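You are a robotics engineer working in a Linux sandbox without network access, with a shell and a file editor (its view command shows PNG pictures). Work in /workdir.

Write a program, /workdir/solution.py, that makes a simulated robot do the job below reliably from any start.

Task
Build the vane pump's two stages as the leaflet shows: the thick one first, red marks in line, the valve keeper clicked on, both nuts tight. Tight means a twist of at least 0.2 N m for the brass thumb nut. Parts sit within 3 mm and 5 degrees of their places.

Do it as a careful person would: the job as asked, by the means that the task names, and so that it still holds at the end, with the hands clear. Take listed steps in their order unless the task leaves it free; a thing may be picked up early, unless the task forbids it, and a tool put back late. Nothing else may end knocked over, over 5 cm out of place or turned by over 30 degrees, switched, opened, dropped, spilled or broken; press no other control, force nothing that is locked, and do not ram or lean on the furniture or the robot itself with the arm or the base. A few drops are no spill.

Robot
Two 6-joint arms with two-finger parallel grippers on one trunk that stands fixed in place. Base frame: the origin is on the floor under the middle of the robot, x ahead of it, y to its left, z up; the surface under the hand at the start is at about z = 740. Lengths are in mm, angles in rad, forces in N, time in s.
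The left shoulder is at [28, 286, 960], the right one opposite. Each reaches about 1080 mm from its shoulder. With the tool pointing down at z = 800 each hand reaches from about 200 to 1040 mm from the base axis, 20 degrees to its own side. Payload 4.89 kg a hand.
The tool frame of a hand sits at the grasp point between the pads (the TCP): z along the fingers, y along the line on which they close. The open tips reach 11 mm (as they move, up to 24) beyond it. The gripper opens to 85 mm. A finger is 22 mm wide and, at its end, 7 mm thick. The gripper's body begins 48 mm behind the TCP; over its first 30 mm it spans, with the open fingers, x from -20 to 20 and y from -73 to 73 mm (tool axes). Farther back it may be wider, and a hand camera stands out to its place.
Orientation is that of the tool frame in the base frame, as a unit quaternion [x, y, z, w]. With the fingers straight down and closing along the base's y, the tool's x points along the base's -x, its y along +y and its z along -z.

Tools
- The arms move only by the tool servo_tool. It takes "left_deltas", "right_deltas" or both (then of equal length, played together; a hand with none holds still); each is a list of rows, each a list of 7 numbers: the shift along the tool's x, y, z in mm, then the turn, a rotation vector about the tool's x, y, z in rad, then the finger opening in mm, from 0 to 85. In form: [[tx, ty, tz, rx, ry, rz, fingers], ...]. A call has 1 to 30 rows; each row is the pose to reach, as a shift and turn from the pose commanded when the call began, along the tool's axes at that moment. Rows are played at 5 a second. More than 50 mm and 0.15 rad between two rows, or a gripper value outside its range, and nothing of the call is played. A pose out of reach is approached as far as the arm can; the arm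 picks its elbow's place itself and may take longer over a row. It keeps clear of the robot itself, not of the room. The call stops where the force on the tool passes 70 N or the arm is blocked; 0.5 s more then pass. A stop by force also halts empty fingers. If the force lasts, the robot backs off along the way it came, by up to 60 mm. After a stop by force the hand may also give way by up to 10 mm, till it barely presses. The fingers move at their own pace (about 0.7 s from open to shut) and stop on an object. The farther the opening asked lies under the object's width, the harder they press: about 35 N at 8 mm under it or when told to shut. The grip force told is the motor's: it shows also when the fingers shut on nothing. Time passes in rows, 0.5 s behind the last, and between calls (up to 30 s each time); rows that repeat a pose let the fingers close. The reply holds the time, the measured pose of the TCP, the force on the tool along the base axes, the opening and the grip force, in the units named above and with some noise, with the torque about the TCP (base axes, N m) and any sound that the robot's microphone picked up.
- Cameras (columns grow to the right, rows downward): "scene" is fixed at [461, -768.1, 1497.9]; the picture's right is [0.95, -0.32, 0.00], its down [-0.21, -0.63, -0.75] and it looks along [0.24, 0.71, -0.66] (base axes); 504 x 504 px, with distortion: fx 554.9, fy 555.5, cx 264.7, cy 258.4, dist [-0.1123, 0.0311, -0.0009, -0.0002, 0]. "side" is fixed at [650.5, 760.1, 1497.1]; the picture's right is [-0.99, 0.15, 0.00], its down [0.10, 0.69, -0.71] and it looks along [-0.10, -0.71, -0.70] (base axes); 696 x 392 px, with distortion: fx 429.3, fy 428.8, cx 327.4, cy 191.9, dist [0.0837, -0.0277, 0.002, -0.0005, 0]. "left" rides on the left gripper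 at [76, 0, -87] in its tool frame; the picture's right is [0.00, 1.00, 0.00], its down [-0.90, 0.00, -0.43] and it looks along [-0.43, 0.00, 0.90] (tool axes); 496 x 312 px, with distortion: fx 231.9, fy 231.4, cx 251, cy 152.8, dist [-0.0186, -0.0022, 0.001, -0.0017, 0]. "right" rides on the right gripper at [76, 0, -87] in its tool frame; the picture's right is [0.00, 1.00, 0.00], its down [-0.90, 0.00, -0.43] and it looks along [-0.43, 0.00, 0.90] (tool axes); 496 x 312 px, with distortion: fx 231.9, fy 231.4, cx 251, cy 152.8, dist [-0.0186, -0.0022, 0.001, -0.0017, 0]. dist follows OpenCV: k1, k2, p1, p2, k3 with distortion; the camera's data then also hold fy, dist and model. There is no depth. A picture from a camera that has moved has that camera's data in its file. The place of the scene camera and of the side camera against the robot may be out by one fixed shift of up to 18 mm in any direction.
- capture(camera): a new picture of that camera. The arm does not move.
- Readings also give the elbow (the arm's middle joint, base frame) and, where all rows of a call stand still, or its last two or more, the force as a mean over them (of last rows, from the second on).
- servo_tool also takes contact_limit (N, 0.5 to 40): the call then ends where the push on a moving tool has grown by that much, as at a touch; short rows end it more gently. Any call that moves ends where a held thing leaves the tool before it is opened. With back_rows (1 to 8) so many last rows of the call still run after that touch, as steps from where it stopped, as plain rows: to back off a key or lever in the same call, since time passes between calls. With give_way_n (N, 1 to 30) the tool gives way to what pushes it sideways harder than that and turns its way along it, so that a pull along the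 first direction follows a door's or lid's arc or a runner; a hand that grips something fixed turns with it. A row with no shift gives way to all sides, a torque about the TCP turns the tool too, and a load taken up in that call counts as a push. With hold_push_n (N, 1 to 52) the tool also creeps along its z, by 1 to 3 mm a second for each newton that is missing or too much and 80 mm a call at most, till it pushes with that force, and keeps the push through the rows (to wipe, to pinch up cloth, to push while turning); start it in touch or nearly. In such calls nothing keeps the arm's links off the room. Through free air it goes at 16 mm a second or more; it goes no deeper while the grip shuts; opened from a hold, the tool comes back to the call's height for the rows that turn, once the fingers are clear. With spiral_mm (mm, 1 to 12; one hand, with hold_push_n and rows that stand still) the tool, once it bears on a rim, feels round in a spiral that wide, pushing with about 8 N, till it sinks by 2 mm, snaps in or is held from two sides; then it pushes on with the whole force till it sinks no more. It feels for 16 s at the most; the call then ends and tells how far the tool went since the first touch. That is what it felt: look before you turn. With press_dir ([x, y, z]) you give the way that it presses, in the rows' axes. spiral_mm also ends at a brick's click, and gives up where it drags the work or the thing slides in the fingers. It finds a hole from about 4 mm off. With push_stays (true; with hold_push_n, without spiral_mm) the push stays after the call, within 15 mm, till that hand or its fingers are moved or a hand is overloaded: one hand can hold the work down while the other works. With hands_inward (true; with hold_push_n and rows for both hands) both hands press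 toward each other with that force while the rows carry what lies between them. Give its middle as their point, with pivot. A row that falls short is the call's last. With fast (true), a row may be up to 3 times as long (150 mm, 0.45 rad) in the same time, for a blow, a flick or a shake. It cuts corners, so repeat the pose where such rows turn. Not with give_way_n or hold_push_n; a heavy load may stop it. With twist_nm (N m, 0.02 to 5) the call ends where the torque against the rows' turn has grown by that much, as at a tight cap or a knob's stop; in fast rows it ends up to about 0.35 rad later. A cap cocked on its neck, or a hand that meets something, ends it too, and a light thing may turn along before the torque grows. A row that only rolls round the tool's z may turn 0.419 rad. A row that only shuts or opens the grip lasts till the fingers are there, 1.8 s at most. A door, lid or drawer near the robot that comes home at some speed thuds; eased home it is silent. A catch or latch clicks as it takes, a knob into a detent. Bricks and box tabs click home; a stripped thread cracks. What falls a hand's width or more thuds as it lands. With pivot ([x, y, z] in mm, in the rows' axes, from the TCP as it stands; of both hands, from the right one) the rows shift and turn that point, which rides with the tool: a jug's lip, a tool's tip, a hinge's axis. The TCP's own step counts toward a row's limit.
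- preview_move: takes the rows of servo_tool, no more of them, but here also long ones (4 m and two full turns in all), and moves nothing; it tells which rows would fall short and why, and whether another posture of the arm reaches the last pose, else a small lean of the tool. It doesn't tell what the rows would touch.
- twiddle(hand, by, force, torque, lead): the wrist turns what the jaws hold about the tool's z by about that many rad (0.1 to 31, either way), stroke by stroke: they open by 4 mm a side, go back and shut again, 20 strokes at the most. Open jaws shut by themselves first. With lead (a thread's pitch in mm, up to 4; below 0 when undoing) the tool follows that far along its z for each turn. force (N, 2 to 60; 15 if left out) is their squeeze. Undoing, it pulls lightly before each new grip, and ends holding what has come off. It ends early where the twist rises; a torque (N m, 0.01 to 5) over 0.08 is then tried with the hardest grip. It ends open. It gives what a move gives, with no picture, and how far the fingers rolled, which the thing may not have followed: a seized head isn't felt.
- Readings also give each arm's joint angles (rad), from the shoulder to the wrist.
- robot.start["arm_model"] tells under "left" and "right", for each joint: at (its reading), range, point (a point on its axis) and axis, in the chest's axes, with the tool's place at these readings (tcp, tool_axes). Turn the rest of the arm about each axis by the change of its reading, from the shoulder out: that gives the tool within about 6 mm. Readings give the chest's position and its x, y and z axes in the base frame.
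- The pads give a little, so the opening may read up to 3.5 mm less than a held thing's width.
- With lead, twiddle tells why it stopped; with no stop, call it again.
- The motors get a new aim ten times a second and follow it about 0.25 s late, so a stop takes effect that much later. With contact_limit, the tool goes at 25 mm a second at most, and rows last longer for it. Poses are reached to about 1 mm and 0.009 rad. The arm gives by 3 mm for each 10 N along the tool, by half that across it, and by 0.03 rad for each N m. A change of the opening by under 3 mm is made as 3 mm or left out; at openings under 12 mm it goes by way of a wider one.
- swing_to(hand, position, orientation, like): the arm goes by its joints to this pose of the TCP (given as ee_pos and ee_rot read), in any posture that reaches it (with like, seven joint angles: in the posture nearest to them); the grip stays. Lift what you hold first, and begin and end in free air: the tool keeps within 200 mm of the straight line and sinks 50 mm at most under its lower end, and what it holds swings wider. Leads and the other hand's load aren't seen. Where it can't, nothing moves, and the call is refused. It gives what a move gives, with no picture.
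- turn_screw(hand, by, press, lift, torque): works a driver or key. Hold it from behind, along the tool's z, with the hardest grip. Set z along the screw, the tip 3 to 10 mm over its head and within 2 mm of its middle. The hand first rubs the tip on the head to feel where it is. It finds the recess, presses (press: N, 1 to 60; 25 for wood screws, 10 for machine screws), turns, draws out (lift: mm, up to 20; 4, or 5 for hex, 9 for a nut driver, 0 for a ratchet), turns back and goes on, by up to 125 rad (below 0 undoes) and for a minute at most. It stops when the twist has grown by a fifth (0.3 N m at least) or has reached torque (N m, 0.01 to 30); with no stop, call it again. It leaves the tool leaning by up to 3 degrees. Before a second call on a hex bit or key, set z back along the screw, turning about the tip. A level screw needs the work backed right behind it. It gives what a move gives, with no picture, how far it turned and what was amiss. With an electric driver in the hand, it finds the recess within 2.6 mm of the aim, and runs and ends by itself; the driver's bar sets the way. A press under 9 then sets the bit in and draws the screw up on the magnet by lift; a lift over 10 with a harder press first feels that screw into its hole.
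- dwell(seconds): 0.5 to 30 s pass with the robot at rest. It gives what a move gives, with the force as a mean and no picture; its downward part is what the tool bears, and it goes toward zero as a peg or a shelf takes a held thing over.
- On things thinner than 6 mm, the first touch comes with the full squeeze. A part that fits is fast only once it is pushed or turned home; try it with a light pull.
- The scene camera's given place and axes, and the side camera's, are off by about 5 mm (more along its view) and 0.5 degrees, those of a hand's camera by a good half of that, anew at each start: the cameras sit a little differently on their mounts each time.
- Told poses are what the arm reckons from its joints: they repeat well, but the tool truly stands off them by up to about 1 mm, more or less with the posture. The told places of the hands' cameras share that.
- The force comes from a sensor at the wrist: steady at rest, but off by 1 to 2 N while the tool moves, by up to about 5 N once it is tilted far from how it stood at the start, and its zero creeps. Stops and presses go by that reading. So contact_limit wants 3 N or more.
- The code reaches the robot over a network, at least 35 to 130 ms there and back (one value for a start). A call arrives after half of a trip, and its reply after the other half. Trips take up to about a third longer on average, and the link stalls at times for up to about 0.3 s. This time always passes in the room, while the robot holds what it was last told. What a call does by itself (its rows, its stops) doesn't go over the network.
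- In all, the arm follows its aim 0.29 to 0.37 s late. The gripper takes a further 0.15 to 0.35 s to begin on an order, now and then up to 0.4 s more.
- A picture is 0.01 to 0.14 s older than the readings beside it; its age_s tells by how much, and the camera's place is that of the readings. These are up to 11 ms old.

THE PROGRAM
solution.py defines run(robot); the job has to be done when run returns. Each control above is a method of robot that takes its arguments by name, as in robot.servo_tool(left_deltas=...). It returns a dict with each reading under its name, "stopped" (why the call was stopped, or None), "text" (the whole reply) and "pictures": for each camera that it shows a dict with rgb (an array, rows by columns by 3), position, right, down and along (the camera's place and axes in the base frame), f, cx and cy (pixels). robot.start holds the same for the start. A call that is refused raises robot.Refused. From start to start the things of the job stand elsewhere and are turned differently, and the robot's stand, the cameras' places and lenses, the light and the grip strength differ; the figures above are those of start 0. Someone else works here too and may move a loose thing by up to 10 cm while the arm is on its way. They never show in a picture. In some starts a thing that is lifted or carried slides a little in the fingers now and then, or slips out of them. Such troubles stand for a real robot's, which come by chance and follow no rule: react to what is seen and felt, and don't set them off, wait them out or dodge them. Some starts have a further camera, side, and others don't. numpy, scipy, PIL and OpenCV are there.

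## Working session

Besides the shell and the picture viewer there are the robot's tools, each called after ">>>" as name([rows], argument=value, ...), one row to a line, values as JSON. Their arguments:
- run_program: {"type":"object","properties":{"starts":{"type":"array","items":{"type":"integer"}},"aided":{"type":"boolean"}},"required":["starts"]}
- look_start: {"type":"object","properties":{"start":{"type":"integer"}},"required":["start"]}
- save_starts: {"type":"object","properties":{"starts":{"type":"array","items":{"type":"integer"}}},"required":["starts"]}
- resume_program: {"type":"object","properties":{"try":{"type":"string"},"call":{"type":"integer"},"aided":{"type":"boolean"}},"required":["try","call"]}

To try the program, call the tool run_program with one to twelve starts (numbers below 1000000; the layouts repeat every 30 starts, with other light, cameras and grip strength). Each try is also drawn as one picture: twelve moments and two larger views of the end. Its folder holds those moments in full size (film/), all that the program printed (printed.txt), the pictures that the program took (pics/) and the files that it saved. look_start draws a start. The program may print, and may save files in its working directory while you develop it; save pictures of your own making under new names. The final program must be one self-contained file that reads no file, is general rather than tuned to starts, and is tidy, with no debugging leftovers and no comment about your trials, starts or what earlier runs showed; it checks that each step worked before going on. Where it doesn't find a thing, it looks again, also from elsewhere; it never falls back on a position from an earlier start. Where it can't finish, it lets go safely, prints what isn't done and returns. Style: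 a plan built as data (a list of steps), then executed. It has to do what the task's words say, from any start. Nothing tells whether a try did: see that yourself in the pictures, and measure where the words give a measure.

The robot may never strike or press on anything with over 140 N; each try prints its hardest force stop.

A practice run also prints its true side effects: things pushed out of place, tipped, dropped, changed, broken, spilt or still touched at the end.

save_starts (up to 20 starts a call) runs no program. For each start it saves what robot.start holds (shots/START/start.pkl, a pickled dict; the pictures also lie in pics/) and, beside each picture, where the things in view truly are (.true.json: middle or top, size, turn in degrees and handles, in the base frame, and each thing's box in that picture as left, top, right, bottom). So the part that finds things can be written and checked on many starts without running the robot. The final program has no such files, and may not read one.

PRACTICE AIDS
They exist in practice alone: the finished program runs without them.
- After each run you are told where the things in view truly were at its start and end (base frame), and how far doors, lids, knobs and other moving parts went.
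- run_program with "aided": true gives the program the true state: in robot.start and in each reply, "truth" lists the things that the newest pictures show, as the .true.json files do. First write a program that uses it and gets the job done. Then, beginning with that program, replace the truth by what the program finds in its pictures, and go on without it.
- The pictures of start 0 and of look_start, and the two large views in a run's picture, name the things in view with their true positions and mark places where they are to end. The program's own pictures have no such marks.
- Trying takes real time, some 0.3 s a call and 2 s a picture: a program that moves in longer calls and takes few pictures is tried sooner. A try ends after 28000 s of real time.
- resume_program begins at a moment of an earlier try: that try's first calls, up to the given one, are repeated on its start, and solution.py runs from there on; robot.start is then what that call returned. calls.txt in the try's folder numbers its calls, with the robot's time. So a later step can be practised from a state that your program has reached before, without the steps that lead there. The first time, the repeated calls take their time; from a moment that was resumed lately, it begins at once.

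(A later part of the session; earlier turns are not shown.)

```bash
cd /workdir; cat src/40_hand.py src/50_plan.py; sed -n 1,330p src/60_job.py
```

```text
# ---------------------------------------------------------------- the arms

CAMERA = shift(76.3, 0, -87.3) @ turn(-0.445 * Y) @ turn(np.pi / 2 * Z)


class Posture(NamedTuple):
    """The way from shoulder to wrist, the arm's heading, the last joint's angle and the places of the wrist's joints."""
    stretch: float
    heading: float
    roll: float
    joints: np.ndarray


class Slipped(Exception):
    """The part has left the fingers."""


class Hand:
    """One arm with its gripper and its camera."""

    def __init__(self, robot, side):
        self.robot, self.side = robot, side
        self.sign = 1 if side == "left" else -1
        self.root = np.add(robot.start["chest position"], robot.start["arm_model"][side]["point"][0])
        self.mount, self.frame = np.eye(4), np.eye(4)
        self.held = None
        self.read(robot.start)
        self.asked = min(self.opening, 85.0)
        self.rest = shift(350, 450 * self.sign, 1050) @ DOWN

    def read(self, reply, aim=None):
        """Takes in a reply. The pose aimed at is finer than the reading, as long as the two agree."""
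        side = self.side
        self.reply = reply
        self.pose = shift(*reply[f"{side}_ee_pos"])
        self.pose[:3, :3] = Rotation.from_quat(reply[f"{side}_ee_rot"]).as_matrix()
        self.pose = self.frame @ self.pose
        if aim is not None and np.less(apart(aim, self.pose), (2, 0.015)).all():
            self.pose = aim
        self.opening = reply[f"{side}_grip_width"]
        self.force = np.array(reply.get(f"{side}_mean force", reply[f"{side}_ft_force"]))
        if self.held and self.opening < self.asked + 2:
            self.held = None
            raise Slipped
        return reply

    @property
    def place(self):
        return self.pose[:3, 3]

    def posture(self, pose):
        """What a tool pose asks of the arm."""
        wrist = carry(pose, -242 * Z) - self.root
        heading = np.arctan2(wrist[1], wrist[0]) + self.sign * np.arcsin(min(1, 133.5 / norm(wrist[:2])))
        across = np.array([-np.sin(heading), np.cos(heading), 0])
        outward = unit(np.cross(pose[:3, 2], across))
        knuckle = wrist - 100 * outward
        forearm = knuckle - across * (wrist @ across)
        roll = np.arctan2(np.cross(outward, pose[:3, 0]) @ pose[:3, 2], -outward @ pose[:3, 0])
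        return Posture(norm(forearm), heading, roll, self.root + [wrist, knuckle, forearm])

    def reaches(self, pose):
        posture = self.posture(pose)
        return 230 < posture.stretch < 802 and abs(posture.roll) < 2.85 and posture.joints[:, 2].min() > TABLE + 100

    def play(self, poses, opening=None, **options):
        """One servo call through the given poses."""
        self.asked = self.asked if opening is None else float(np.clip(opening, 0, 85))
        steps = [inv(self.pose) @ pose for pose in poses]
        rows = [[*step[:3, 3].tolist(), *turn_of(step).tolist(), self.asked] for step in steps]
        reply = self.robot.servo_tool(**{f"{self.side}_deltas": rows}, **options)
        return self.read(reply, None if reply["stopped"] or "hold_push_n" in options else poses[-1])

    def line(self, start, goal, stride):
        """Poses along a straight line; the tool turns the way that keeps the last joint in its range."""
        before, after = self.posture(start), self.posture(goal)
        swing = after.heading + after.roll - before.heading - before.roll
        rest = turn_of(inv(turn(swing * Z) @ start) @ goal)
        way = goal[:3, 3] - start[:3, 3]
        count = int(max(norm(way) / stride, (abs(swing) + norm(rest)) / 0.135)) + 1
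        poses = []
        for share in np.arange(1, count + 1) / count:
            pose = turn(share * swing * Z) @ start @ turn(share * rest)
            pose[:3, 3] = start[:3, 3] + share * way
            poses.append(pose)
        return poses

    def move(self, *goals, opening=None, stride=40.0, rest=1, **options):
        """Goes through the goals in straight lines. Tells why it stopped short, or None."""
        poses = [self.pose]
        for goal in goals:
            poses += self.line(poses[-1], goal, stride)
        poses = poses[1:] + poses[-1:] * rest
        while poses:
            poses[:1] = self.line(self.pose, poses[0], 45)
            turned = np.cumsum([norm(turn_of(inv(a) @ b)) for a, b in zip([self.pose] + poses, poses)])
            count = min(30, (turned < 2.4).sum())
            stopped = self.play(poses[:count], opening, **options)["stopped"]
            if stopped or np.greater(apart(self.pose, poses[count - 1]), (6, 0.05)).any():
                return stopped or "fell short"
            poses = poses[count:]
        return None

    def grip(self, opening):
        self.play([self.pose] * 3, opening)

    def look(self):
        view = View(self, self.robot.capture(camera=self.side)["pictures"][self.side])
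        self.pose = view.tool
        return view


# ---------------------------------------------------------------- the plan

class Grip(NamedTuple):
    """How a part is held: its width between the pads and the tips' place over its foot."""
    width: float
    tips: float
    aside: float = 0.0
    lean: float = 0.0


GRIPS = {
    THICK_STATOR: Grip(58, 15), THIN_STATOR: Grip(58, 6), MIDDLE_PLATE: Grip(58, 2), END_PLATE: Grip(58, 2),
    THICK_ROTOR: Grip(35.5, 17), THIN_ROTOR: Grip(35.5, 9),
    LONG_VANE: Grip(5, 17, 3.2, -0.035), SHORT_VANE: Grip(5, 9, 3.2, -0.035),
    VALVE: Grip(12, 4), KEEPER: Grip(14, 3), SLEEVE: Grip(14, 12), BAFFLE: Grip(44, -0.5),
    NUT: Grip(25.5, 5), STRAINER: Grip(22, 23),
}


class Step(NamedTuple):
    """A part, its seat in the pump's frame, the height where it meets its guide, and what finishes it.

    The hand brings it to short mm over the seat. It rests there, or, in a stator's bore, slides the rest.
    """
    kind: Kind
    seat: tuple
    entry: float
    short: float = 0.0
    finish: str = None


PLAN = [
    Step(THICK_STATOR, (0, 0, 28), STUD_TOP),
    Step(THICK_ROTOR, (0, SHAFT_Y, 28), SHAFT_TOP, 10.5),
    Step(LONG_VANE, (14.3, SHAFT_Y, 28), 54, 11),
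    Step(LONG_VANE, (-14.3, SHAFT_Y, 28), 54, 11),
    Step(MIDDLE_PLATE, (0, 0, 54), STUD_TOP),
    Step(THIN_STATOR, (0, 0, 64), STUD_TOP),
    Step(THIN_ROTOR, (0, SHAFT_Y, 64), SHAFT_TOP, 10.5),
    Step(SHORT_VANE, (14.3, SHAFT_Y, 64), 82, 11),
    Step(SHORT_VANE, (-14.3, SHAFT_Y, 64), 82, 11),
    Step(END_PLATE, (0, 0, 82), STUD_TOP),
    Step(VALVE, (0, PIN_Y, 94), 112),
    Step(KEEPER, (0, PIN_Y, 105), 112, 2, "click"),
    Step(SLEEVE, (STUD, 0, 94), STUD_TOP),
    Step(SLEEVE, (-STUD, 0, 94), STUD_TOP),
    Step(BAFFLE, (0, 0, 120), STUD_TOP),
    Step(NUT, (STUD, 0, 124), STUD_TOP, 6, "tighten"),
    Step(NUT, (-STUD, 0, 124), STUD_TOP, 6, "tighten"),
    Step(STRAINER, (PORT_X, 0, 10), 30),
]
TWIST, PITCH = 0.3, 1.0


# ---------------------------------------------------------------- getting about

class Stuck(Exception):
    """The work can't go on."""


class Bench:
    """The two hands, what is known to stand on the table, and the ways round it."""

    def __init__(self, robot):
        self.robot = robot
        self.hands = [Hand(robot, side) for side in ("left", "right")]
        self.busy = self.hands[0]
        self.pump = self.leaflet = None
        self.holders, self.fitted, self.stock = [], [], []

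    @property
    def fixtures(self):
        if not self.pump:
            return []
        return [self.pump, self.leaflet, Body(NEXT_WORKPLACE, self.pump.pose), *self.holders, *self.fitted]

    def obstacles(self, but=None):
        return self.fixtures + [part.body for part in self.stock if part is not but]

    @property
    def decks(self):
        """The level faces on which a part may come to lie, each as a body of its own."""
        stack = [body for body in self.fitted if body.shape.radius > 40]
        loose = [part.body for part in self.stock if part.kind.shape.radius > 40 and part.body.pose[2, 2] > 0.99]
        return [Body(Shape((solid,)), body.pose) for body in (self.pump, *self.holders, *stack[-1:], *loose)
                for solid in body.shape.solids if min(solid.a, solid.b) > 7]

    def hands_for(self, place):
        """Both hands, first the one on whose side of the pump a place lies; near the middle, the one at work."""
        return self.hands if place[1] + 40 * self.busy.sign > self.pump.pose[1, 3] else self.hands[::-1]

    def clearance(self, hand, pose):
        """The tool's height at which the hand and its load pass over the loose parts and the studs."""
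        shapes = (gripper(round(hand.opening)), hand.held) if hand.held else (gripper(85), jaws(0))
        points = carry(pose, np.vstack([shape.skin for shape in shapes]))
        over_pump = norm(points[:, :2] - self.pump.pose[:2, 3], axis=1) < 90 if self.pump else True
        return pose[2, 3] + (TABLE + np.where(over_pump, STUD_TOP + 12, 48 if hand.held else 88) - points[:, 2]).max()

    def hop(self, hand, corners):
        """Poses through the corners, raised as far as what lies under them asks."""
        poses = corners[:1] + [pose for a, b in zip(corners, corners[1:]) for pose in hand.line(a, b, 35)]
        needs = np.array([self.clearance(hand, pose) for pose in poses])
        needs = np.maximum(needs[:-1], needs[1:])
        needs[0], needs[-1] = max(needs[0], corners[0][2, 3]), max(needs[-1], corners[-1][2, 3])
        heights = np.minimum(np.maximum.accumulate(needs), np.maximum.accumulate(needs[::-1])[::-1])
        way = [corners[0]]
        for start, end, height in zip(poses, poses[1:], heights):
            way += [at_height(start, height)] * int(abs(height - way[-1][2, 3]) > 6) + [at_height(end, height)]
        return way[1:]

    def route(self, hand, goal):
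        """Up, across and down; with a detour where the leaflet is in the way or the arm can't follow."""
        detours = [[]]
        for back in (0, 80, -80, 160, 260):
            corners = [shift(-back) @ plumb(pose) for pose in (hand.pose, goal)]
            detours += [corners[:1], corners[1:], corners]

        def room(way):
            if any(not 230 < hand.posture(pose).stretch < 812 for pose in way[:-1]):
                return -1
            return min([15] + [Body(gripper(85), pose).gap([self.leaflet], 15) for pose in way[1:-1] if self.leaflet])

        ways, rooms = [], []
        for detour in detours:
            ways.append(self.hop(hand, [hand.pose, *detour, goal]))
            rooms.append(room(ways[-1]))
            if rooms[-1] >= 15:
                break
        return ways[np.argmax(rooms)] + [goal]

    def park(self, hand):
        if apart(hand.pose, hand.rest)[0] > 20:
            hand.move(*self.route(hand, hand.rest))

    def travel(self, hand, goal, opening=None):
        """Brings a hand to a pose in free air, with the other one out of the way. Tells whether it got there."""
        self.park(next(other for other in self.hands if other is not hand))
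        self.busy = hand
        for _ in range(2):
            low = self.clearance(hand, hand.pose) - hand.place[2]
            if opening is not None and abs(opening - hand.opening) > 3 and low > 0:
                hand.move(raised(hand.pose, low), rest=0)
            if not hand.move(*self.route(hand, goal), opening=opening, rest=2):
                break
            hand.move(raised(hand.pose, 40))
        return np.less(apart(hand.pose, goal), (4, 0.04)).all()

    def can_stand(self, hand, pose):
        return hand.reaches(pose) and Body(gripper(85), pose).gap(self.fixtures, 12) >= 12

    def look_from(self, hand, pose):
        self.travel(hand, pose, 85)
        return hand.look()

    def can_see(self, hand, pose, points):
        hidden = [body.hides(points + Z, carry(pose, CAMERA[:3, 3])) for body in self.fixtures]
        return np.any(hidden, axis=0).mean() < 0.25 and self.can_stand(hand, pose)


# ---------------------------------------------------------------- finding things

SEEN, SURE = 0.27, 0.35
HIGH_STANDS = [placed(0, 0, height, yaw) @ shift(*offset) @ DOWN for height in (90, 150) for yaw in (0, 0.8, -0.8, 1.6, -1.6)
               for offset in ((0, 65), (0, -65), (55, 0), (-70, 0))]
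LOW_STANDS = [placed(0, 0, height, yaw) @ shift(80 - height) @ turn(-0.6 * Y) @ DOWN for height in (55, 90)
              for yaw in (-2.3, -0.8, 0.8, 2.3, 1.6, 0, -1.6)]


class Lookout(Bench):
    """Finds the pump and the loose parts."""

    def __init__(self, robot):
        super().__init__(robot)
        self.overview, self.blanks = [], []

    def find_pump(self):
        views = [View(hand, self.robot.start["pictures"][hand.side]) for hand in self.hands]
        for hand, x, y in ((None, 0, 0), *((hand, x, 120 * hand.sign) for x in (560, 700) for hand in self.hands)):
            if hand:
                views = [self.look_from(hand, shift(x, y, 1070) @ DOWN)]
            fits = [(match([view], body), body) for guess in search(views, PUMP, TABLE, (650, 0), (350, 450), 2)
                    for view in views for body in [refine([view], guess, reaches=(5, 4, 3, 2, 1.5))]]
            merit, pump = max(fits, key=lambda fit: fit[0])
            if merit > 0.33:
                self.pump = pump
                return self.find_leaflet(views)
        raise Stuck("the pump's base was not found")

    def find_leaflet(self, views):
        margin = search(views, MARGIN, TABLE, carry(self.pump.pose, 200 * Y)[:2], (100, 200), 1)[0].pose
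        if margin[:3, 1] @ self.pump.pose[:3, 1] < 0:
            margin = margin @ turn(np.pi * Z)
        self.leaflet = Body(LEAFLET, margin @ shift(0, -5) @ turn(-0.49 * X))

    def calibrate(self, hand, first):
        """Learns the camera's mount from the pump's base, and makes the arms agree on where that is."""
        x, y = self.pump.pose[:2, 3]
        views = [self.look_from(hand, placed(x, y, TABLE + 175, yaw) @ turn(lean * Y) @ DOWN)
                 for yaw, lean in ((0, 0), (0, 0.45), (0, -0.6), (np.pi / 2, 0), (-np.pi / 2, 0))]
        seen = refine(views, self.pump, freedom((5 * X, 5 * Y, Z), (0.1 * Z,)),
                      reaches=(10, 8, 6, 4, 3, 2, 1.5, 1.5, 1.2), calibrate=True)
        if match(views, seen) < 0.4:
            raise Stuck(f"the {hand.side} camera does not show the pump's base well")
        if first:
            self.pump = Body(seen.shape, at_height(seen.pose, TABLE))
        hand.frame = self.pump.pose @ inv(seen.pose)
        hand.pose = views[-1].tool

    def survey(self, hand, ahead):
        """Views from a grid over the hand's side of the table; where the hand can't stand, from farther back."""
        x, y = self.pump.pose[:2, 3]
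        rows, views = np.arange(x + ahead, 360, -140), []
        for index, aside in enumerate((110, 300) if hand.sign > 0 else (-60, -240, -420)):
            for row in rows[::-(-1) ** index]:
                poses = (shift(row - back, y + aside, TABLE + 195) @ DOWN for back in (0, 30, 60))
                pose = next((pose for pose in poses if self.can_stand(hand, pose)), None)
                views += [] if pose is None else [self.look_from(hand, pose)]
        return views

    def get_ready(self):
        """Finds the pump, the leaflet, the loose parts and their holders."""
        self.find_pump()
        views = self.overview
        for hand in self.hands[::-1]:
            self.calibrate(hand, first=not views)
            views += self.survey(hand, 80)
        self.find_leaflet(views)
        middle, span = self.pump.pose[:2, 3] + (10, -50), (320, 540)
        self.holders = [part.body for part in take_stock(views, [VANE_BLOCK], [], self.fixtures, middle, span)[:1]]
        self.stock = take_stock(views, KINDS, self.decks[:1], self.fixtures, middle, span)
        self.holders += [Body(BAFFLE_REST, at_height(part.body.pose, TABLE)) for part in self.stock
                         if part.kind == BAFFLE and part.body.pose[2, 3] > TABLE + 12]
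        log("holders", [b.pose[:3, 3] for b in self.holders], len(self.stock))

    def seek(self, kind, afresh=False):
        """Searches the table for parts of a kind, however they lie, and adds them to the stock.

        It looks for what has changed since the overview; or afresh, from other places, and no finding rules a place out.
        """
        self.robot.note("everywhere", name=kind.name, afresh=afresh)
        if afresh:
            views = [view for hand in self.hands for view in self.survey(hand, 150)]
            self.blanks, taken = [], []
        else:
            earlier = self.overview[::1 if self.busy is self.overview[0].hand else -1]
            views = [self.look_from(view.hand, view.tool) for view in earlier]
            for view, before in zip(views, earlier):
                view.forget(before)
            taken = [part.body for part in self.stock if part.merit > SURE]
        for view in views:
            view.overlook([self.pump, *self.fitted])
        middle = self.pump.pose[:2, 3] + (-50, -50)
        seen = take_stock(views, [kind], self.decks, self.fixtures, middle, (380, 600), True, taken, 0.25 if afresh else 0.12)
        seen = [part for part in seen if all(norm(part.body.middle - blank) > 10 for blank in self.blanks)][:4]
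        log("seek", afresh, [(part.body.middle, round(part.merit, 2), tilt_of(part.body)) for part in seen], truth_all(kind))
        self.stock += seen

    def look_at(self, body, count, stands=HIGH_STANDS, known=()):
        """Views of a body from different sides, as many as can be had."""
        views, points = [], body.face
        place = np.array([*body.middle[:2], points[:, 2].mean()])
        for hand, stand in itertools.product(self.hands_for(place), stands):
            pose = shift(*place) @ stand
            sight = unit(carry(pose, CAMERA[:3, 3]) - place)
            if all(norm(sight - unit(view.eye - place)) > 0.35 for view in views) and self.can_see(hand, pose, points):
                views.append(self.look_from(hand, pose))
                views[-1].overlook(known)
                if len(views) == count:
                    break
        return views

    def handicaps(self, part):
        """The kinds that a part may be. One whose parts are all known to be elsewhere is least likely."""
        handicaps = {part.kind: 0}
        for kind in KINDS:
            wanted = sum(step.kind == kind for step in PLAN[len(self.fitted):])
            known = sum(other.kind == kind and other.merit > SURE and not overlap(part.body, other.body) for other in self.stock)
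            if wanted and kind.colour == part.kind.colour and 0.7 < kind.shape.radius / part.kind.shape.radius < 1.4:
                handicaps.setdefault(kind, 0.05 if known < wanted else 0.2)
        return handicaps

    def inspect(self, part):
        """Puts what really lies at a part's place into the stock in its stead. Returns it if it is of that kind."""
        self.stock.remove(part)
        self.robot.note("inspect", name=part.kind.name, pose=part.body.pose)
        handicaps, known = self.handicaps(part), [self.pump, *self.fitted]
        views = self.look_at(part.body, 3, HIGH_STANDS, known)
        seen, lead = identify(views, part, handicaps, self.decks, self.fixtures)
        log("inspect", seen.kind.name, round(seen.merit, 2), tilt_of(seen.body), seen.body.middle, "lead", round(lead, 2), truth_of(None, seen.kind, seen.body))
        if seen.merit > 0.15 and lead < 0.1 and seen.kind.shape.radius < 40:
            self.robot.note("closer", name=part.kind.name, pose=seen.body.pose)
            views += self.look_at(seen.body, 4, LOW_STANDS, known)
            seen, lead = identify(views, seen, handicaps, self.decks, self.fixtures)
            log("inspect", seen.kind.name, round(seen.merit, 2), tilt_of(seen.body), seen.body.middle, "closer", len(views) - 3, round(lead, 2), truth_of(None, seen.kind, seen.body))
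        if seen.merit > SEEN:
            self.stock = [other for other in self.stock if other.kind.colour != seen.kind.colour
                          or other.kind not in handicaps or not overlap(seen.body, other.body)] + [seen]
            if seen.kind == part.kind:
                return seen
        self.blanks.append(part.body.middle)
        return None

    def find(self, kind):
        """A loose part of a kind, seen from close by. Where none is left, the table is searched."""
        for attempt in range(3):
            if attempt:
                self.seek(kind, afresh=attempt > 1)
            while parts := [part for part in self.stock if part.kind == kind]:
                if seen := self.inspect(max(parts, key=lambda part: part.merit)):
                    self.stock = [part for part in self.stock if part.kind != kind or part.merit > SEEN]
                    return seen
        raise Stuck(f"no {kind.name} was found")

    def read_mark(self, part):
        """Turns a stator's frame so that its red mark lies at -y. Tells whether that is sure."""
        plain = []
        for side in sorted((part.body.pose @ spin for spin in part.kind.alike), key=lambda side: -side[0, 1]):
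            level, wall = placed(*side[:3, 3], yaw_of(side)), carry(side, [(x, -29.5, 9) for x in (-12, 0, 12)])
            stands = ((hand, level @ placed(0, -out, height, np.pi / 2 + yaw) @ DOWN) for hand in self.hands_for(side[:3, 3])
                      for out, height in ((70, 110), (40, 90), (110, 190)) for yaw in (0, 0.5, -0.5))
            stand = next((stand for stand in stands if self.can_see(*stand, wall)), None)
            if stand is None:
                continue
            view = self.look_from(*stand)
            seen = judge([view], part.kind, Body(part.kind.shape, side), self.fixtures)
            log("mark", round(seen.merit, 2), round(redness(view, seen.body), 2))
            if seen.merit < 0.3:
                return False
            if redness(view, seen.body) > 0.25:
                part.body = Body(part.kind.shape, side)
                return True
            plain.append(side)
        if len(plain) == 1:
            part.body = Body(part.kind.shape, plain[0] @ turn(np.pi * Z))
        return len(plain) == 1


# ---------------------------------------------------------------- choosing a grip

class Hold(NamedTuple):
    """A way to move a part: the tool in the part's frame, the width gripped, the part's pose before and after."""
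    cost: float
    hand: Hand
    tool: np.ndarray
    width: float
    start: np.ndarray
    end: np.ndarray
    to_seat: bool = False


NO_HOLD = Hold(np.inf, None, None, None, None, None)
SPARE = 8


def pinch(tips, lean, width):
    """The tool's pose with its finger tips at a point, leaning about y; the camera is on the side of -x."""
    return shift(*tips) @ turn(lean * Y) @ DOWN @ shift(0, 0, -tip_reach(width))


def pinch_frames(part):
    """Frames on the part whose y is a line that the fingers can close along, and whose z points up."""
    x, y, z = part.body.pose[:3, :3].T
    if part.kind.shape.round and (abs(z[2]) < 0.95 or not part.kind.period):
        x = unit(np.cross(z, Z)) if abs(z[2]) < 0.999 else x
        axes = [turn(spin * z)[:3, :3] @ x for spin in np.arange(6) * np.pi / 6] if abs(z[2]) > 0.95 else [x, z]
    else:
        axes = [x, y, z]
    for axis in (sign * axis for axis in axes if abs(axis[2]) < 0.55 for sign in (1, -1)):
        ahead = unit(np.cross(axis, Z))
        frame = facing(ahead, np.cross(ahead, axis))
        skin = carry(inv(frame), part.body.skin)
        if np.ptp(skin[:, 1]) < 70:
            yield frame @ shift(*(skin.min(0) + skin.max(0)) / 2)


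def bite(skin, up, lean, aside, tipping):
    """The finger tips' best place on a part, and how far the pads then reach over it.

    The part's skin and the way up are given in a pinch frame. The tips clear the floor, also once the part is tipped about y.
    """
    half = skin[:, 1].max()
    touched = skin[abs(skin[:, 1]) > half - 0.8] * (1, 0, 1)
```

```bash
cd /workdir; sed -n 330,700p src/60_job.py; cat src/dev_rec.py src/dev_drill.py; cat mkd.sh
```

```text
    touched = skin[abs(skin[:, 1]) > half - 0.8] * (1, 0, 1)
    patch = touched.min(0) + np.ptp(touched, axis=0) * np.mgrid[0:1:5j, 0:1, 0:1:5j].reshape(3, -1).T
    across, _, back = turn(lean * Y)[:3, :3].T
    steps = np.mgrid[-24:24:0.4, 0:1, -8:24:0.4].reshape(3, -1).T
    tips = patch.mean(0) + aside * X - 3 * back + steps
    depth = np.minimum(11 - abs((patch - tips[:, None]) @ across), (patch - tips[:, None]) @ back).max(1)
    for way, margin in ((up, 0.4), (carry(turn(-tipping * Y), Z), -0.6)):
        lowest = tips @ way - 11 * abs(across @ way) - (half + 7) * abs(way[1])
        depth[lowest < (skin @ way).min() + margin] = -99
    best = np.argmax(depth.clip(None, 5) - 0.1 * norm(steps, axis=1))
    return tips[best], depth[best]


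class Planner(Lookout):
    """Chooses the hand and the grip."""

    def __init__(self, robot):
        super().__init__(robot)
        self.misses = []

    def effort(self, hand, pose, width, others):
        """How little a tool pose is to be liked: it is tight, twists the wrist, points the camera outward or has failed."""
        posture = hand.posture(pose)
        if not (hand.reaches(pose) and hand.reaches(raised(pose, 60))):
            return np.inf
        shut = Body(jaws(round(width)), pose)
        gap = min(Body(gripper(round(width + SPARE)), pose).gap(others, 12), shut.gap(others, 12),
                  min(body.distance(posture.joints, 80) for body in (self.pump, self.leaflet)) - 60)
        tight = max(0, 0.4 - min(gap, shut.skin[:, 2].min() - TABLE))
        if tight > 3:
            return np.inf
        outward = pose[:2, 0] @ unit(pose[:2, 3] - (400, self.pump.pose[1, 3]))
        missed = sum(np.less(apart(pose, miss), (5, 0.15)).all() for miss in self.misses)
        return (12 - gap) * 0.3 + 30 * tight + abs(posture.roll) ** 3 / 15 + 0.5 * outward + 20 * missed

    def hand_cost(self, hand, place):
        return 0.02 * max(0, -hand.sign * (place[1] - self.pump.pose[1, 3])) + (hand is not self.busy)

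    def plan_fitting(self, part, step):
        """The best hold that takes an upright part straight to its seat."""
        kind, grip, others = part.kind, GRIPS[part.kind], self.obstacles(but=part)
        starts = [part.body.pose @ spin for spin in kind.turns]
        seats = [self.pump.pose @ shift(*step.seat) @ spin for spin in kind.turns]
        asides = (0, 10, -10, 22, -22) if kind.shape.radius > 40 else (0,)
        ways = sorted((25 * abs(lean) + 0.4 * abs(aside) + 4 * higher + self.hand_cost(hand, part.body.middle), lean, aside, higher, index, flip)
                      for lean in (0, 0.2, -0.2, 0.4, -0.4) for aside in asides for higher in (0, 1, 2)
                      for index, hand in enumerate(self.hands) for flip in (0, np.pi)[:1 + bool(kind.period)])
        best = NO_HOLD
        for cost, lean, aside, higher, index, flip in ways:
            if cost >= min(best.cost, 25):
                break
            hand, tips = self.hands[index], grip.tips + higher + 11 * abs(np.sin(lean))
            if tips - 11 * abs(np.sin(lean)) + max(0, 11 - kind.shape.solids[0].a) * abs(np.sin(lean)) > kind.shape.solids[0].z1 - 2:
                continue
            tool = shift(grip.aside + aside, 0, tips) @ turn((grip.lean + lean) * Y) @ turn(flip * Z) @ pinch((0, 0, 0), 0, grip.width)
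            taking = [self.effort(hand, pose @ tool, grip.width, others) for pose in starts]
            if cost + min(taking) >= best.cost:
                continue
            leaving = [self.effort(hand, raised(pose, step.short) @ tool, grip.width, self.fixtures)
                       if hand.reaches(raised(pose @ tool, STUD_TOP + 12 - step.seat[2])) else np.inf for pose in seats]
            hold = Hold(cost + min(taking) + min(leaving), hand, tool, grip.width, starts[np.argmin(taking)], seats[np.argmin(leaving)], True)
            best = min(best, hold, key=lambda hold: hold.cost)
        return best

    def plan_righting(self, part):
        """The best hold that brings a part into the open and, by a quarter turn at most, nearer to standing upright."""
        others, holds = self.obstacles(but=part), []
        for frame in pinch_frames(part):
            local = Body(part.kind.shape, inv(frame) @ part.body.pose)
            width, needed = np.ptp(local.skin[:, 1]), -np.arctan2(local.pose[0, 2], local.pose[2, 2])
            needed = needed % np.pi if part.kind.reversible else (needed + 2.6) % (2 * np.pi) - 2.6
            if abs(local.pose[1, 2]) > 0.9:
                needed = np.pi / 2 * (part.kind.shape.radius > 40)
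            ways = [(lean, aside, 0, 8 * abs(lean) + 0.2 * abs(aside)) for lean in (0, 0.4, -0.4) for aside in (0, 7, -7, 14, -14)]
            if needed > 0.2:
                tipping = min(needed, np.pi / 2)
                ways += [(more - tipping / 3, 0, tipping, 10 * abs(more) - 5) for more in (0, 0.16, -0.16)]
            for lean, aside, tipping, cost in ways:
                tips, depth = bite(local.skin, frame[2, :3], lean, aside, tipping)
                pose, end = frame @ pinch(tips, lean, width), turn(tipping * Y) @ local.pose
                cost += 35 * (1 - (abs(end[2, 2]) if part.kind.reversible else end[2, 2])) + 6 * max(0, 4.2 - depth) ** 2
                holds += [Hold(cost + self.hand_cost(hand, frame[:3, 3]) + self.effort(hand, pose, width, others), hand,
                               inv(part.body.pose) @ pose, width, part.body.pose, end) for hand in self.hands]
        best = min(holds, key=lambda hold: hold.cost, default=NO_HOLD)
        if best.cost == np.inf:
            return best
        return best._replace(end=self.free_place(best.hand, Body(part.kind.shape, best.end), best.tool, best.width, others, part.body.middle))

    def free_place(self, hand, body, tool, width, others, near):
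        """A pose on the open table at which the hand can set a body down that is held and turned like this."""
        level = shift(*-body.middle[:2], TABLE - body.skin[:, 2].min()) @ body.pose
        spots = [self.pump.pose[:3, 3] + (ahead, aside, 0) for ahead in range(-200, 101, 30) for aside in range(-390, 331, 30)]
        size = norm(body.skin - body.middle, axis=1).max()
        rooms = [min(other.distance(spot + np.outer((3, 10), Z), 200) for other in others) - size for spot in spots]
        costs = [0.02 * norm((spot - near)[:2]) + 0.3 * max(0, 45 - room) + self.hand_cost(hand, spot) for spot, room in zip(spots, rooms)]
        best, least = None, np.inf
        for index in np.argsort(costs)[:25]:
            for yaw in np.arange(12) * np.pi / 6 if costs[index] < least else ():
                pose = placed(*spots[index][:2], 0, yaw) @ level
                heading = hand.posture(pose @ tool).heading
                cost = costs[index] + self.effort(hand, pose @ tool, width, others) + 4 * abs((pose @ tool)[:2, 2] @ (np.cos(heading), np.sin(heading)))
                if cost < least:
                    best, least = pose, cost
        if best is None:
            raise Stuck("no free place is within reach")
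        return best

    def plan(self, part, step):
        ready = part.body.pose[2, 2] > 0.7 and (not part.kind.marked or self.read_mark(part))
        hold = self.plan_fitting(part, step) if ready else NO_HOLD
        if hold.cost > 30:
            righting = self.plan_righting(part)
            hold = righting if righting.cost + 15 < hold.cost else hold
        if hold.cost < np.inf: log("hold", hold.hand.side, round(hold.cost, 1), "seat" if hold.to_seat else ("to", hold.end[:3, 3], round(hold.end[2, 2], 1)), "width", round(hold.width, 1), "tool", hold.tool[:3, 3], hold.tool[:3, 2].round(2).tolist())
        return hold


# ---------------------------------------------------------------- building

class Builder(Planner):
    """Carries out the steps."""

    def pick_up(self, part, hold):
        """Takes the part, if it is still where it was seen. Tells whether it is in the fingers."""
        hand, kind, goal = hold.hand, part.kind, hold.start @ hold.tool
        up = unit(np.cross(np.cross(goal[:3, 1], Z), goal[:3, 1]))
        over = part.body.skin[:, 2].max() - Body(jaws(round(hold.width)), goal).skin[:, 2].min()
        to_floor, over = over > np.ptp(part.body.skin[:, 2]) - 1, min(over, 15)
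        if not self.travel(hand, shift(*up * (over + 28)) @ goal, hold.width + SPARE):
            self.misses.append(goal)
            return False
        self.robot.note("hover", name=kind.name, pose=hold.start)
        seen = judge([hand.look()], kind, Body(kind.shape, hold.start), self.fixtures, freedom((3 * X, 3 * Y)), (5, 3, 2, 1.5, 1.5))
        log("hover", round(seen.merit, 2), seen.body.middle - part.body.middle)
        if seen.merit < min(0.35, 0.7 * part.merit) or apart(seen.body.pose, hold.start)[0] > 3.5:
            self.misses.append(goal)
            return False
        planned, goal = goal, seen.body.pose @ hold.tool
        hand.move(shift(*up * (over + 4)) @ goal, rest=0)
        hand.move(raised(goal, -1.2 * to_floor), stride=5, contact_limit=4, rest=2)
        self.robot.note("around", name=kind.name, pose=seen.body.pose)
        hand.look()
        if apart(hand.pose, goal)[0] < 2.5:
            hand.grip(hold.width - 9)
            log("grip", hand.opening, "dz", round(hand.place[2] - goal[2, 3], 1), hand.reply[hand.side + "_finger_force"], hand.force)
        else:
            log("descent stopped", hand.place - goal[:3, 3], hand.force)
        if not hand.asked + 2 < hand.opening < hold.width + 3:
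            self.misses.append(planned)
            hand.grip(hold.width + SPARE)
            hand.move(shift(*up * (over + 10)) @ hand.pose)
            return False
        held = inv(hold.tool)
        held[[0, 2], 3] = (inv(hand.pose) @ seen.body.pose)[[0, 2], 3]
        hand.held = Body(kind.shape, held)
        self.stock.remove(part)
        hand.move(raised(hand.pose, 25), stride=10, rest=2)
        self.gauge(hand, kind)
        return True

    def gauge(self, hand, kind):
        """Sees how the part sits in the fingers."""
        self.robot.note("held", name=kind.name, H=hand.held.pose)
        views = [hand.look()]
        x, y, z = hand.pose[:3, :3].T
        body = refine(views, Body(kind.shape, hand.pose @ hand.held.pose), freedom((x, 0.2 * y, 1.5 * Z), (0.02 * y, 0.005 * z)),
                      self.fixtures, (6, 4, 3, 2, 1.5, 1.5))
        held = inv(hand.pose) @ body.pose
        log("gauge", held[:3, 3] - hand.held.pose[:3, 3], np.degrees(turn_of(held @ inv(hand.held.pose))), round(match(views, body, self.fixtures), 2), truth_of(hand, kind, body))
        hand.held = Body(kind.shape, held)

    def put_down(self, hand, kind, pose):
        """Sets the held part on the table."""
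        goal = pose @ inv(hand.held.pose)
        self.travel(hand, raised(goal, 14))
        self.robot.note("down", name=kind.name, H=hand.held.pose)
        hand.look()
        hand.move(raised(goal, -3), stride=3, contact_limit=3.5)
        log("down", hand.place - goal[:3, 3], hand.force, hand.reply["stopped"])
        if kind.reversible and pose[2, 2] < -0.5:
            pose = pose @ shift(0, 0, kind.shape.height) @ DOWN
        self.stock.append(Part(kind, Body(kind.shape, pose), 0.5))
        self.let_go(hand)

    def set_aside(self, hand, kind):
        """Sets the held part down as it is, on the nearest free place."""
        body = Body(kind.shape, hand.pose @ hand.held.pose)
        self.put_down(hand, kind, self.free_place(hand, body, inv(hand.held.pose), hand.opening, self.obstacles(), hand.place))

    def let_go(self, hand):
        hand.held = None
        hand.grip(hand.opening + SPARE)
        hand.move(raised(hand.pose, 32), stride=16)

    def insert(self, hand, step, seat):
        """Brings the held part down its guide. Tells whether it got there."""
        entry = step.entry - step.seat[2]
        for twist in (0, 0.012, -0.012, 0):
            target = seat @ turn(twist * Z)
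            if not self.travel(hand, raised(target, STUD_TOP + 12 - step.seat[2]) @ inv(hand.held.pose)):
                return False
            self.gauge(hand, step.kind)
            goal = raised(target, step.short) @ inv(hand.held.pose)
            hand.move(raised(goal, entry - step.short + 4), stride=15)
            for _ in range(3):
                stopped = hand.move(raised(goal, 0 if step.short > 8 else -2), stride=4, contact_limit=6)
                hand.look()
                left = hand.place[2] - goal[2, 3]
                log("lower", bool(stopped), hand.place - goal[:3, 3], hand.force, heard(hand))
                if left < 1.5:
                    return True
                hand.play([hand.pose] * 3, hold_push_n=10, spiral_mm=3, press_dir=(-hand.pose[2, :3]).tolist())
                hand.look()
                log("spiral", hand.place - goal[:3, 3], hand.force, (hand.reply["stopped"] or "")[28:70])
                if hand.place[2] - goal[2, 3] < 1.5:
                    return True
                if hand.place[2] - goal[2, 3] > left - 1.5:
                    break
                goal = at_height(hand.pose, goal[2, 3])
        return False

    def sits(self, kind, seat, play=3):
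        """Whether the part is seen on its seat, and no more than play over it."""
        self.robot.note("placed", name=kind.name, pose=seat)
        views = []
        for count, stands in ((2, HIGH_STANDS), (3, LOW_STANDS)):
            views += self.look_at(Body(kind.shape, seat), count, stands)
            seen = max((judge(views, kind, Body(kind.shape, raised(seat, height)), self.fixtures, freedom((X, Y, 2 * Z)), most=5)
                        for height in (0, 4, 8, 12)), key=lambda seen: seen.merit)
            off = seen.body.pose[:3, 3] - seat[:3, 3]
            log("placed", len(views), off, round(seen.merit, 2), truth_of(None, kind, Body(kind.shape, seat)))
            if seen.merit > 0.25 and norm(off[:2]) < 3 and abs(off[2]) < play:
                return True
        return False

    def click(self, hold, step):
        """Presses the keeper home with the shut fingers."""
        hand, goal = hold.hand, hold.end @ pinch(step.kind.shape.height * Z, 0, 0)
        self.travel(hand, raised(goal, 50), 0)
        hand.move(raised(goal, 12), stride=15, rest=2)
        hand.move(raised(goal, -2), stride=3, contact_limit=4)
        clicked = any("snap" in hand.play([hand.pose] * 6, hold_push_n=force)["text"] for force in (30, 36, 44))
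        log("press", clicked, hand.place - goal[:3, 3])
        hand.move(raised(hand.pose, 30), stride=10)
        if not clicked:
            raise Stuck("the valve keeper did not click")

    def tighten(self, hold, step):
        """Runs the nut down its stud until the twist is reached."""
        hand = hold.hand
        goal = hold.end @ pinch((GRIPS[step.kind].tips + step.short) * Z, 0, hold.width)
        self.travel(hand, raised(goal, 25), hold.width + 10)
        hand.move(goal, stride=5, contact_limit=8)
        for _ in range(8):
            reply = hand.read(self.robot.twiddle(hand=hand.side, by=31, lead=PITCH, torque=TWIST))
            hand.asked = min(hand.opening, 85)
            log("twiddle", reply["fingers rolled"], reply["stopped"], hand.place - hold.end[:3, 3], heard(hand))
            if "torque" in (reply["stopped"] or ""):
                break
        hand.move(raised(hand.pose, 32), stride=16)
        if "torque" not in (reply["stopped"] or "") or not self.sits(step.kind, hold.end):
            raise Stuck("a thumb nut did not get tight")

    def fit(self, step):
        """Brings a part to its seat. One that has moved, fallen or slipped is found and taken anew."""
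        kind, self.blanks, self.misses = step.kind, [], []
        for _ in range(16):
            part = self.find(kind)
            hold = self.plan(part, step)
            hand = hold.hand
            if hold.cost == np.inf or sum(norm(miss[:2, 3] - part.body.middle[:2]) < 45 for miss in self.misses) > 4:
                log("NO HOLD")
                self.misses = []
                self.stock.remove(part)
                self.blanks.append(part.body.middle)
                continue
            try:
                if not self.pick_up(part, hold):
                    continue
                if not hold.to_seat:
                    self.put_down(hand, kind, hold.end)
                    continue
                if not self.insert(hand, step, hold.end):
                    self.set_aside(hand, kind)
                    continue
            except Slipped:
                self.blanks = []
                log("SLIPPED", hand.place)
            place = hand.place
            self.let_go(hand)
            resting = raised(hold.end, step.short if step.finish else 0)
            if hold.to_seat and norm((place - hold.end[:3, 3])[:2]) < 45 and self.sits(kind, resting, 5):
                if step.finish:
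                    getattr(self, step.finish)(hold, step)
                self.fitted.append(Body(kind.shape, hold.end))
                return
            self.seek(kind)
        raise Stuck(f"the {kind.name} did not go in")

    def withdraw(self):
        """Sets down what a hand still holds and takes both hands away."""
        for hand in self.hands:
            with suppress(Stuck, Slipped, self.robot.Refused):
                if hand.held:
                    self.set_aside(hand, PLAN[len(self.fitted)].kind)
            with suppress(Slipped, self.robot.Refused):
                self.park(hand)


def run(robot):
    builder = Builder(robot)
    try:
        builder.get_ready()
        for step in PLAN:
            log("=====", step.kind.name, "call", robot.n)
            builder.fit(step)
        print("The pump is built.")
    except (Stuck, robot.Refused) as trouble:
        print(f"Stopped: {trouble}. Not fitted: {', '.join(step.kind.name for step in PLAN[len(builder.fitted):])}.")
    builder.withdraw()


# ---- development recorder
import pickle as _pickle


class _Rec:
    def __init__(self, robot):
        self._r, self.start, self.Refused, self.n = robot, robot.start, robot.Refused, 0
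        self._f = open("rec.pkl", "wb")
        self._put("start", {}, robot.start)

    def _put(self, name, kw, reply):
        r = dict(reply)
        r["pictures"] = {k: dict(p, rgb=cv2.imencode(".png", p["rgb"])[1]) for k, p in reply.get("pictures", {}).items()}
        _pickle.dump((name, kw, r), self._f)
        self._f.flush()

    def note(self, label, **kw):
        _pickle.dump(("note", dict(kw, label=label), {}), self._f)

    def __getattr__(self, name):
        fn = getattr(self._r, name)

        def call(**kw):
            reply = fn(**kw)
            self.n += 1
            if 'truth' in reply: _last['truth'] = reply['truth']
            if name == 'servo_tool' and ((reply['stopped'] and 'contact_limit' not in kw and 'hold_push_n' not in kw) or 'heard' in reply['text']): log('  !', self.n, reply['stopped'], [l for l in reply['text'].split('\n') if l.startswith('heard')])
            self._put(name, kw, reply)
            return reply
        return call


_run = run


def run(robot):
    _run(_Rec(robot))


_logf = open("log.txt", "w")


def log(*a):
    def nice(x):
        if isinstance(x, np.ndarray): return np.round(x, 1).tolist()
        if isinstance(x, (list, tuple)): return [nice(y) for y in x]
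        return float(x) if isinstance(x, np.floating) else x
    print(*[nice(x) for x in a], file=_logf, flush=True)


def tilt_of(body):
    return round(float(np.degrees(np.arccos(np.clip(body.pose[2, 2], -1, 1)))))


def truth_all(kind):
    return "TRUE", [(t["centre"], t["tilt"]) for t in _last.get("truth") or [] if kind.name in t["name"]]


def heard(hand):
    return [l for l in hand.reply["text"].split("\n") if l.startswith("heard")]


def truth_of(hand, kind, body):
    r = _last.get("truth") or []
    r = [t for t in r if kind.name.split()[-1] in t["name"]]
    if not r:
        return ""
    mid = carry(body.pose, [0, 0, kind.shape.height / 2])
    t = min(r, key=lambda t: norm(t["centre"] - mid))
    return f"TRUE {np.round(t['centre'] - mid, 1).tolist()} yaw {round(float(np.degrees(wrap(np.radians(t['yaw']) - yaw_of(body.pose)))))} tilt {t['tilt']}"


_last = {}


# ---- development drill: the hand drops parts on purpose, to practise finding them again
_rng = None


class _Done(Exception):
    pass


def _drop(b, hand, step, seat):
    goal = raised(seat, STUD_TOP + 12 - step.seat[2]) @ inv(hand.held.pose)
    b.park(next(other for other in b.hands if other is not hand))
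    b.busy = hand
    poses = [hand.pose]
    for corner in b.route(hand, goal):
        poses += hand.line(poses[-1], corner, 40)
    poses = poses[1:]
    k = int(_rng.integers(0, max(1, len(poses) - 1)))
    tilt = _rng.choice([0, _rng.uniform(0.2, 0.5)]) * _rng.choice([-1, 1]) * (step.kind.shape.radius < 40)
    first = max(0, k - 3)
    poses = [pose @ turn(tilt * Y) for pose in poses]
    hand.move(*poses[:first + 1], rest=0)
    last = poses[first + 1:k + 3] or poses[-1:]
    rows = [[*s[:3, 3].tolist(), *turn_of(s).tolist(), min(85, hand.asked + 16 * (first + 1 + i >= k))] for i, s in enumerate(inv(hand.pose) @ p for p in last)]
    rows += rows[-1:]
    hand.held = None
    hand.read(b.robot.servo_tool(**{f"{hand.side}_deltas": rows}))
    hand.grip(hand.asked)
    hand.move(hand.pose @ turn(-tilt * Y))
    log("DROP row", k, "of", len(poses), "tilt", round(float(tilt), 2))
    raise Slipped


class _Driller(Builder):
    drops = 0
    done = ()

    @property
    def fixtures(self):
        return super().fixtures + list(self.done)

    def insert(self, hand, step, seat):
        if self.drops:
            self.drops -= 1
            _drop(self, hand, step, seat)
        if MODE == "A":
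            self.set_aside(hand, step.kind)
            self.done += (self.stock.pop().body,)
            raise _Done
        return super().insert(hand, step, seat)

    def fit(self, step):
        self.drops = int(_rng.random() < CHANCE.get(step.kind.name, 0))
        if MODE == "B":
            return super().fit(step)
        try:
            if self.drops:
                super().fit(step)
        except _Done:
            log("DRILL OK", step.kind.name)
        except Stuck as trouble:
            log("DRILL FAILED", step.kind.name, trouble, truth_all(step.kind))
            self.withdraw()


Builder = _Driller
_run2 = run


def run(robot):
    global _rng
    _rng = np.random.default_rng([SEED, int(robot.start["pictures"]["left"]["rgb"].sum())])
    _run2(robot)
# mkd.sh MODE SEED 'CHANCE dict'
sh mk.sh; cat src/dev_drill.py >> solution.py; printf '\n\nMODE, SEED, CHANCE = "%s", %s, %s\n' "$1" "$2" "$3" >> solution.py
```

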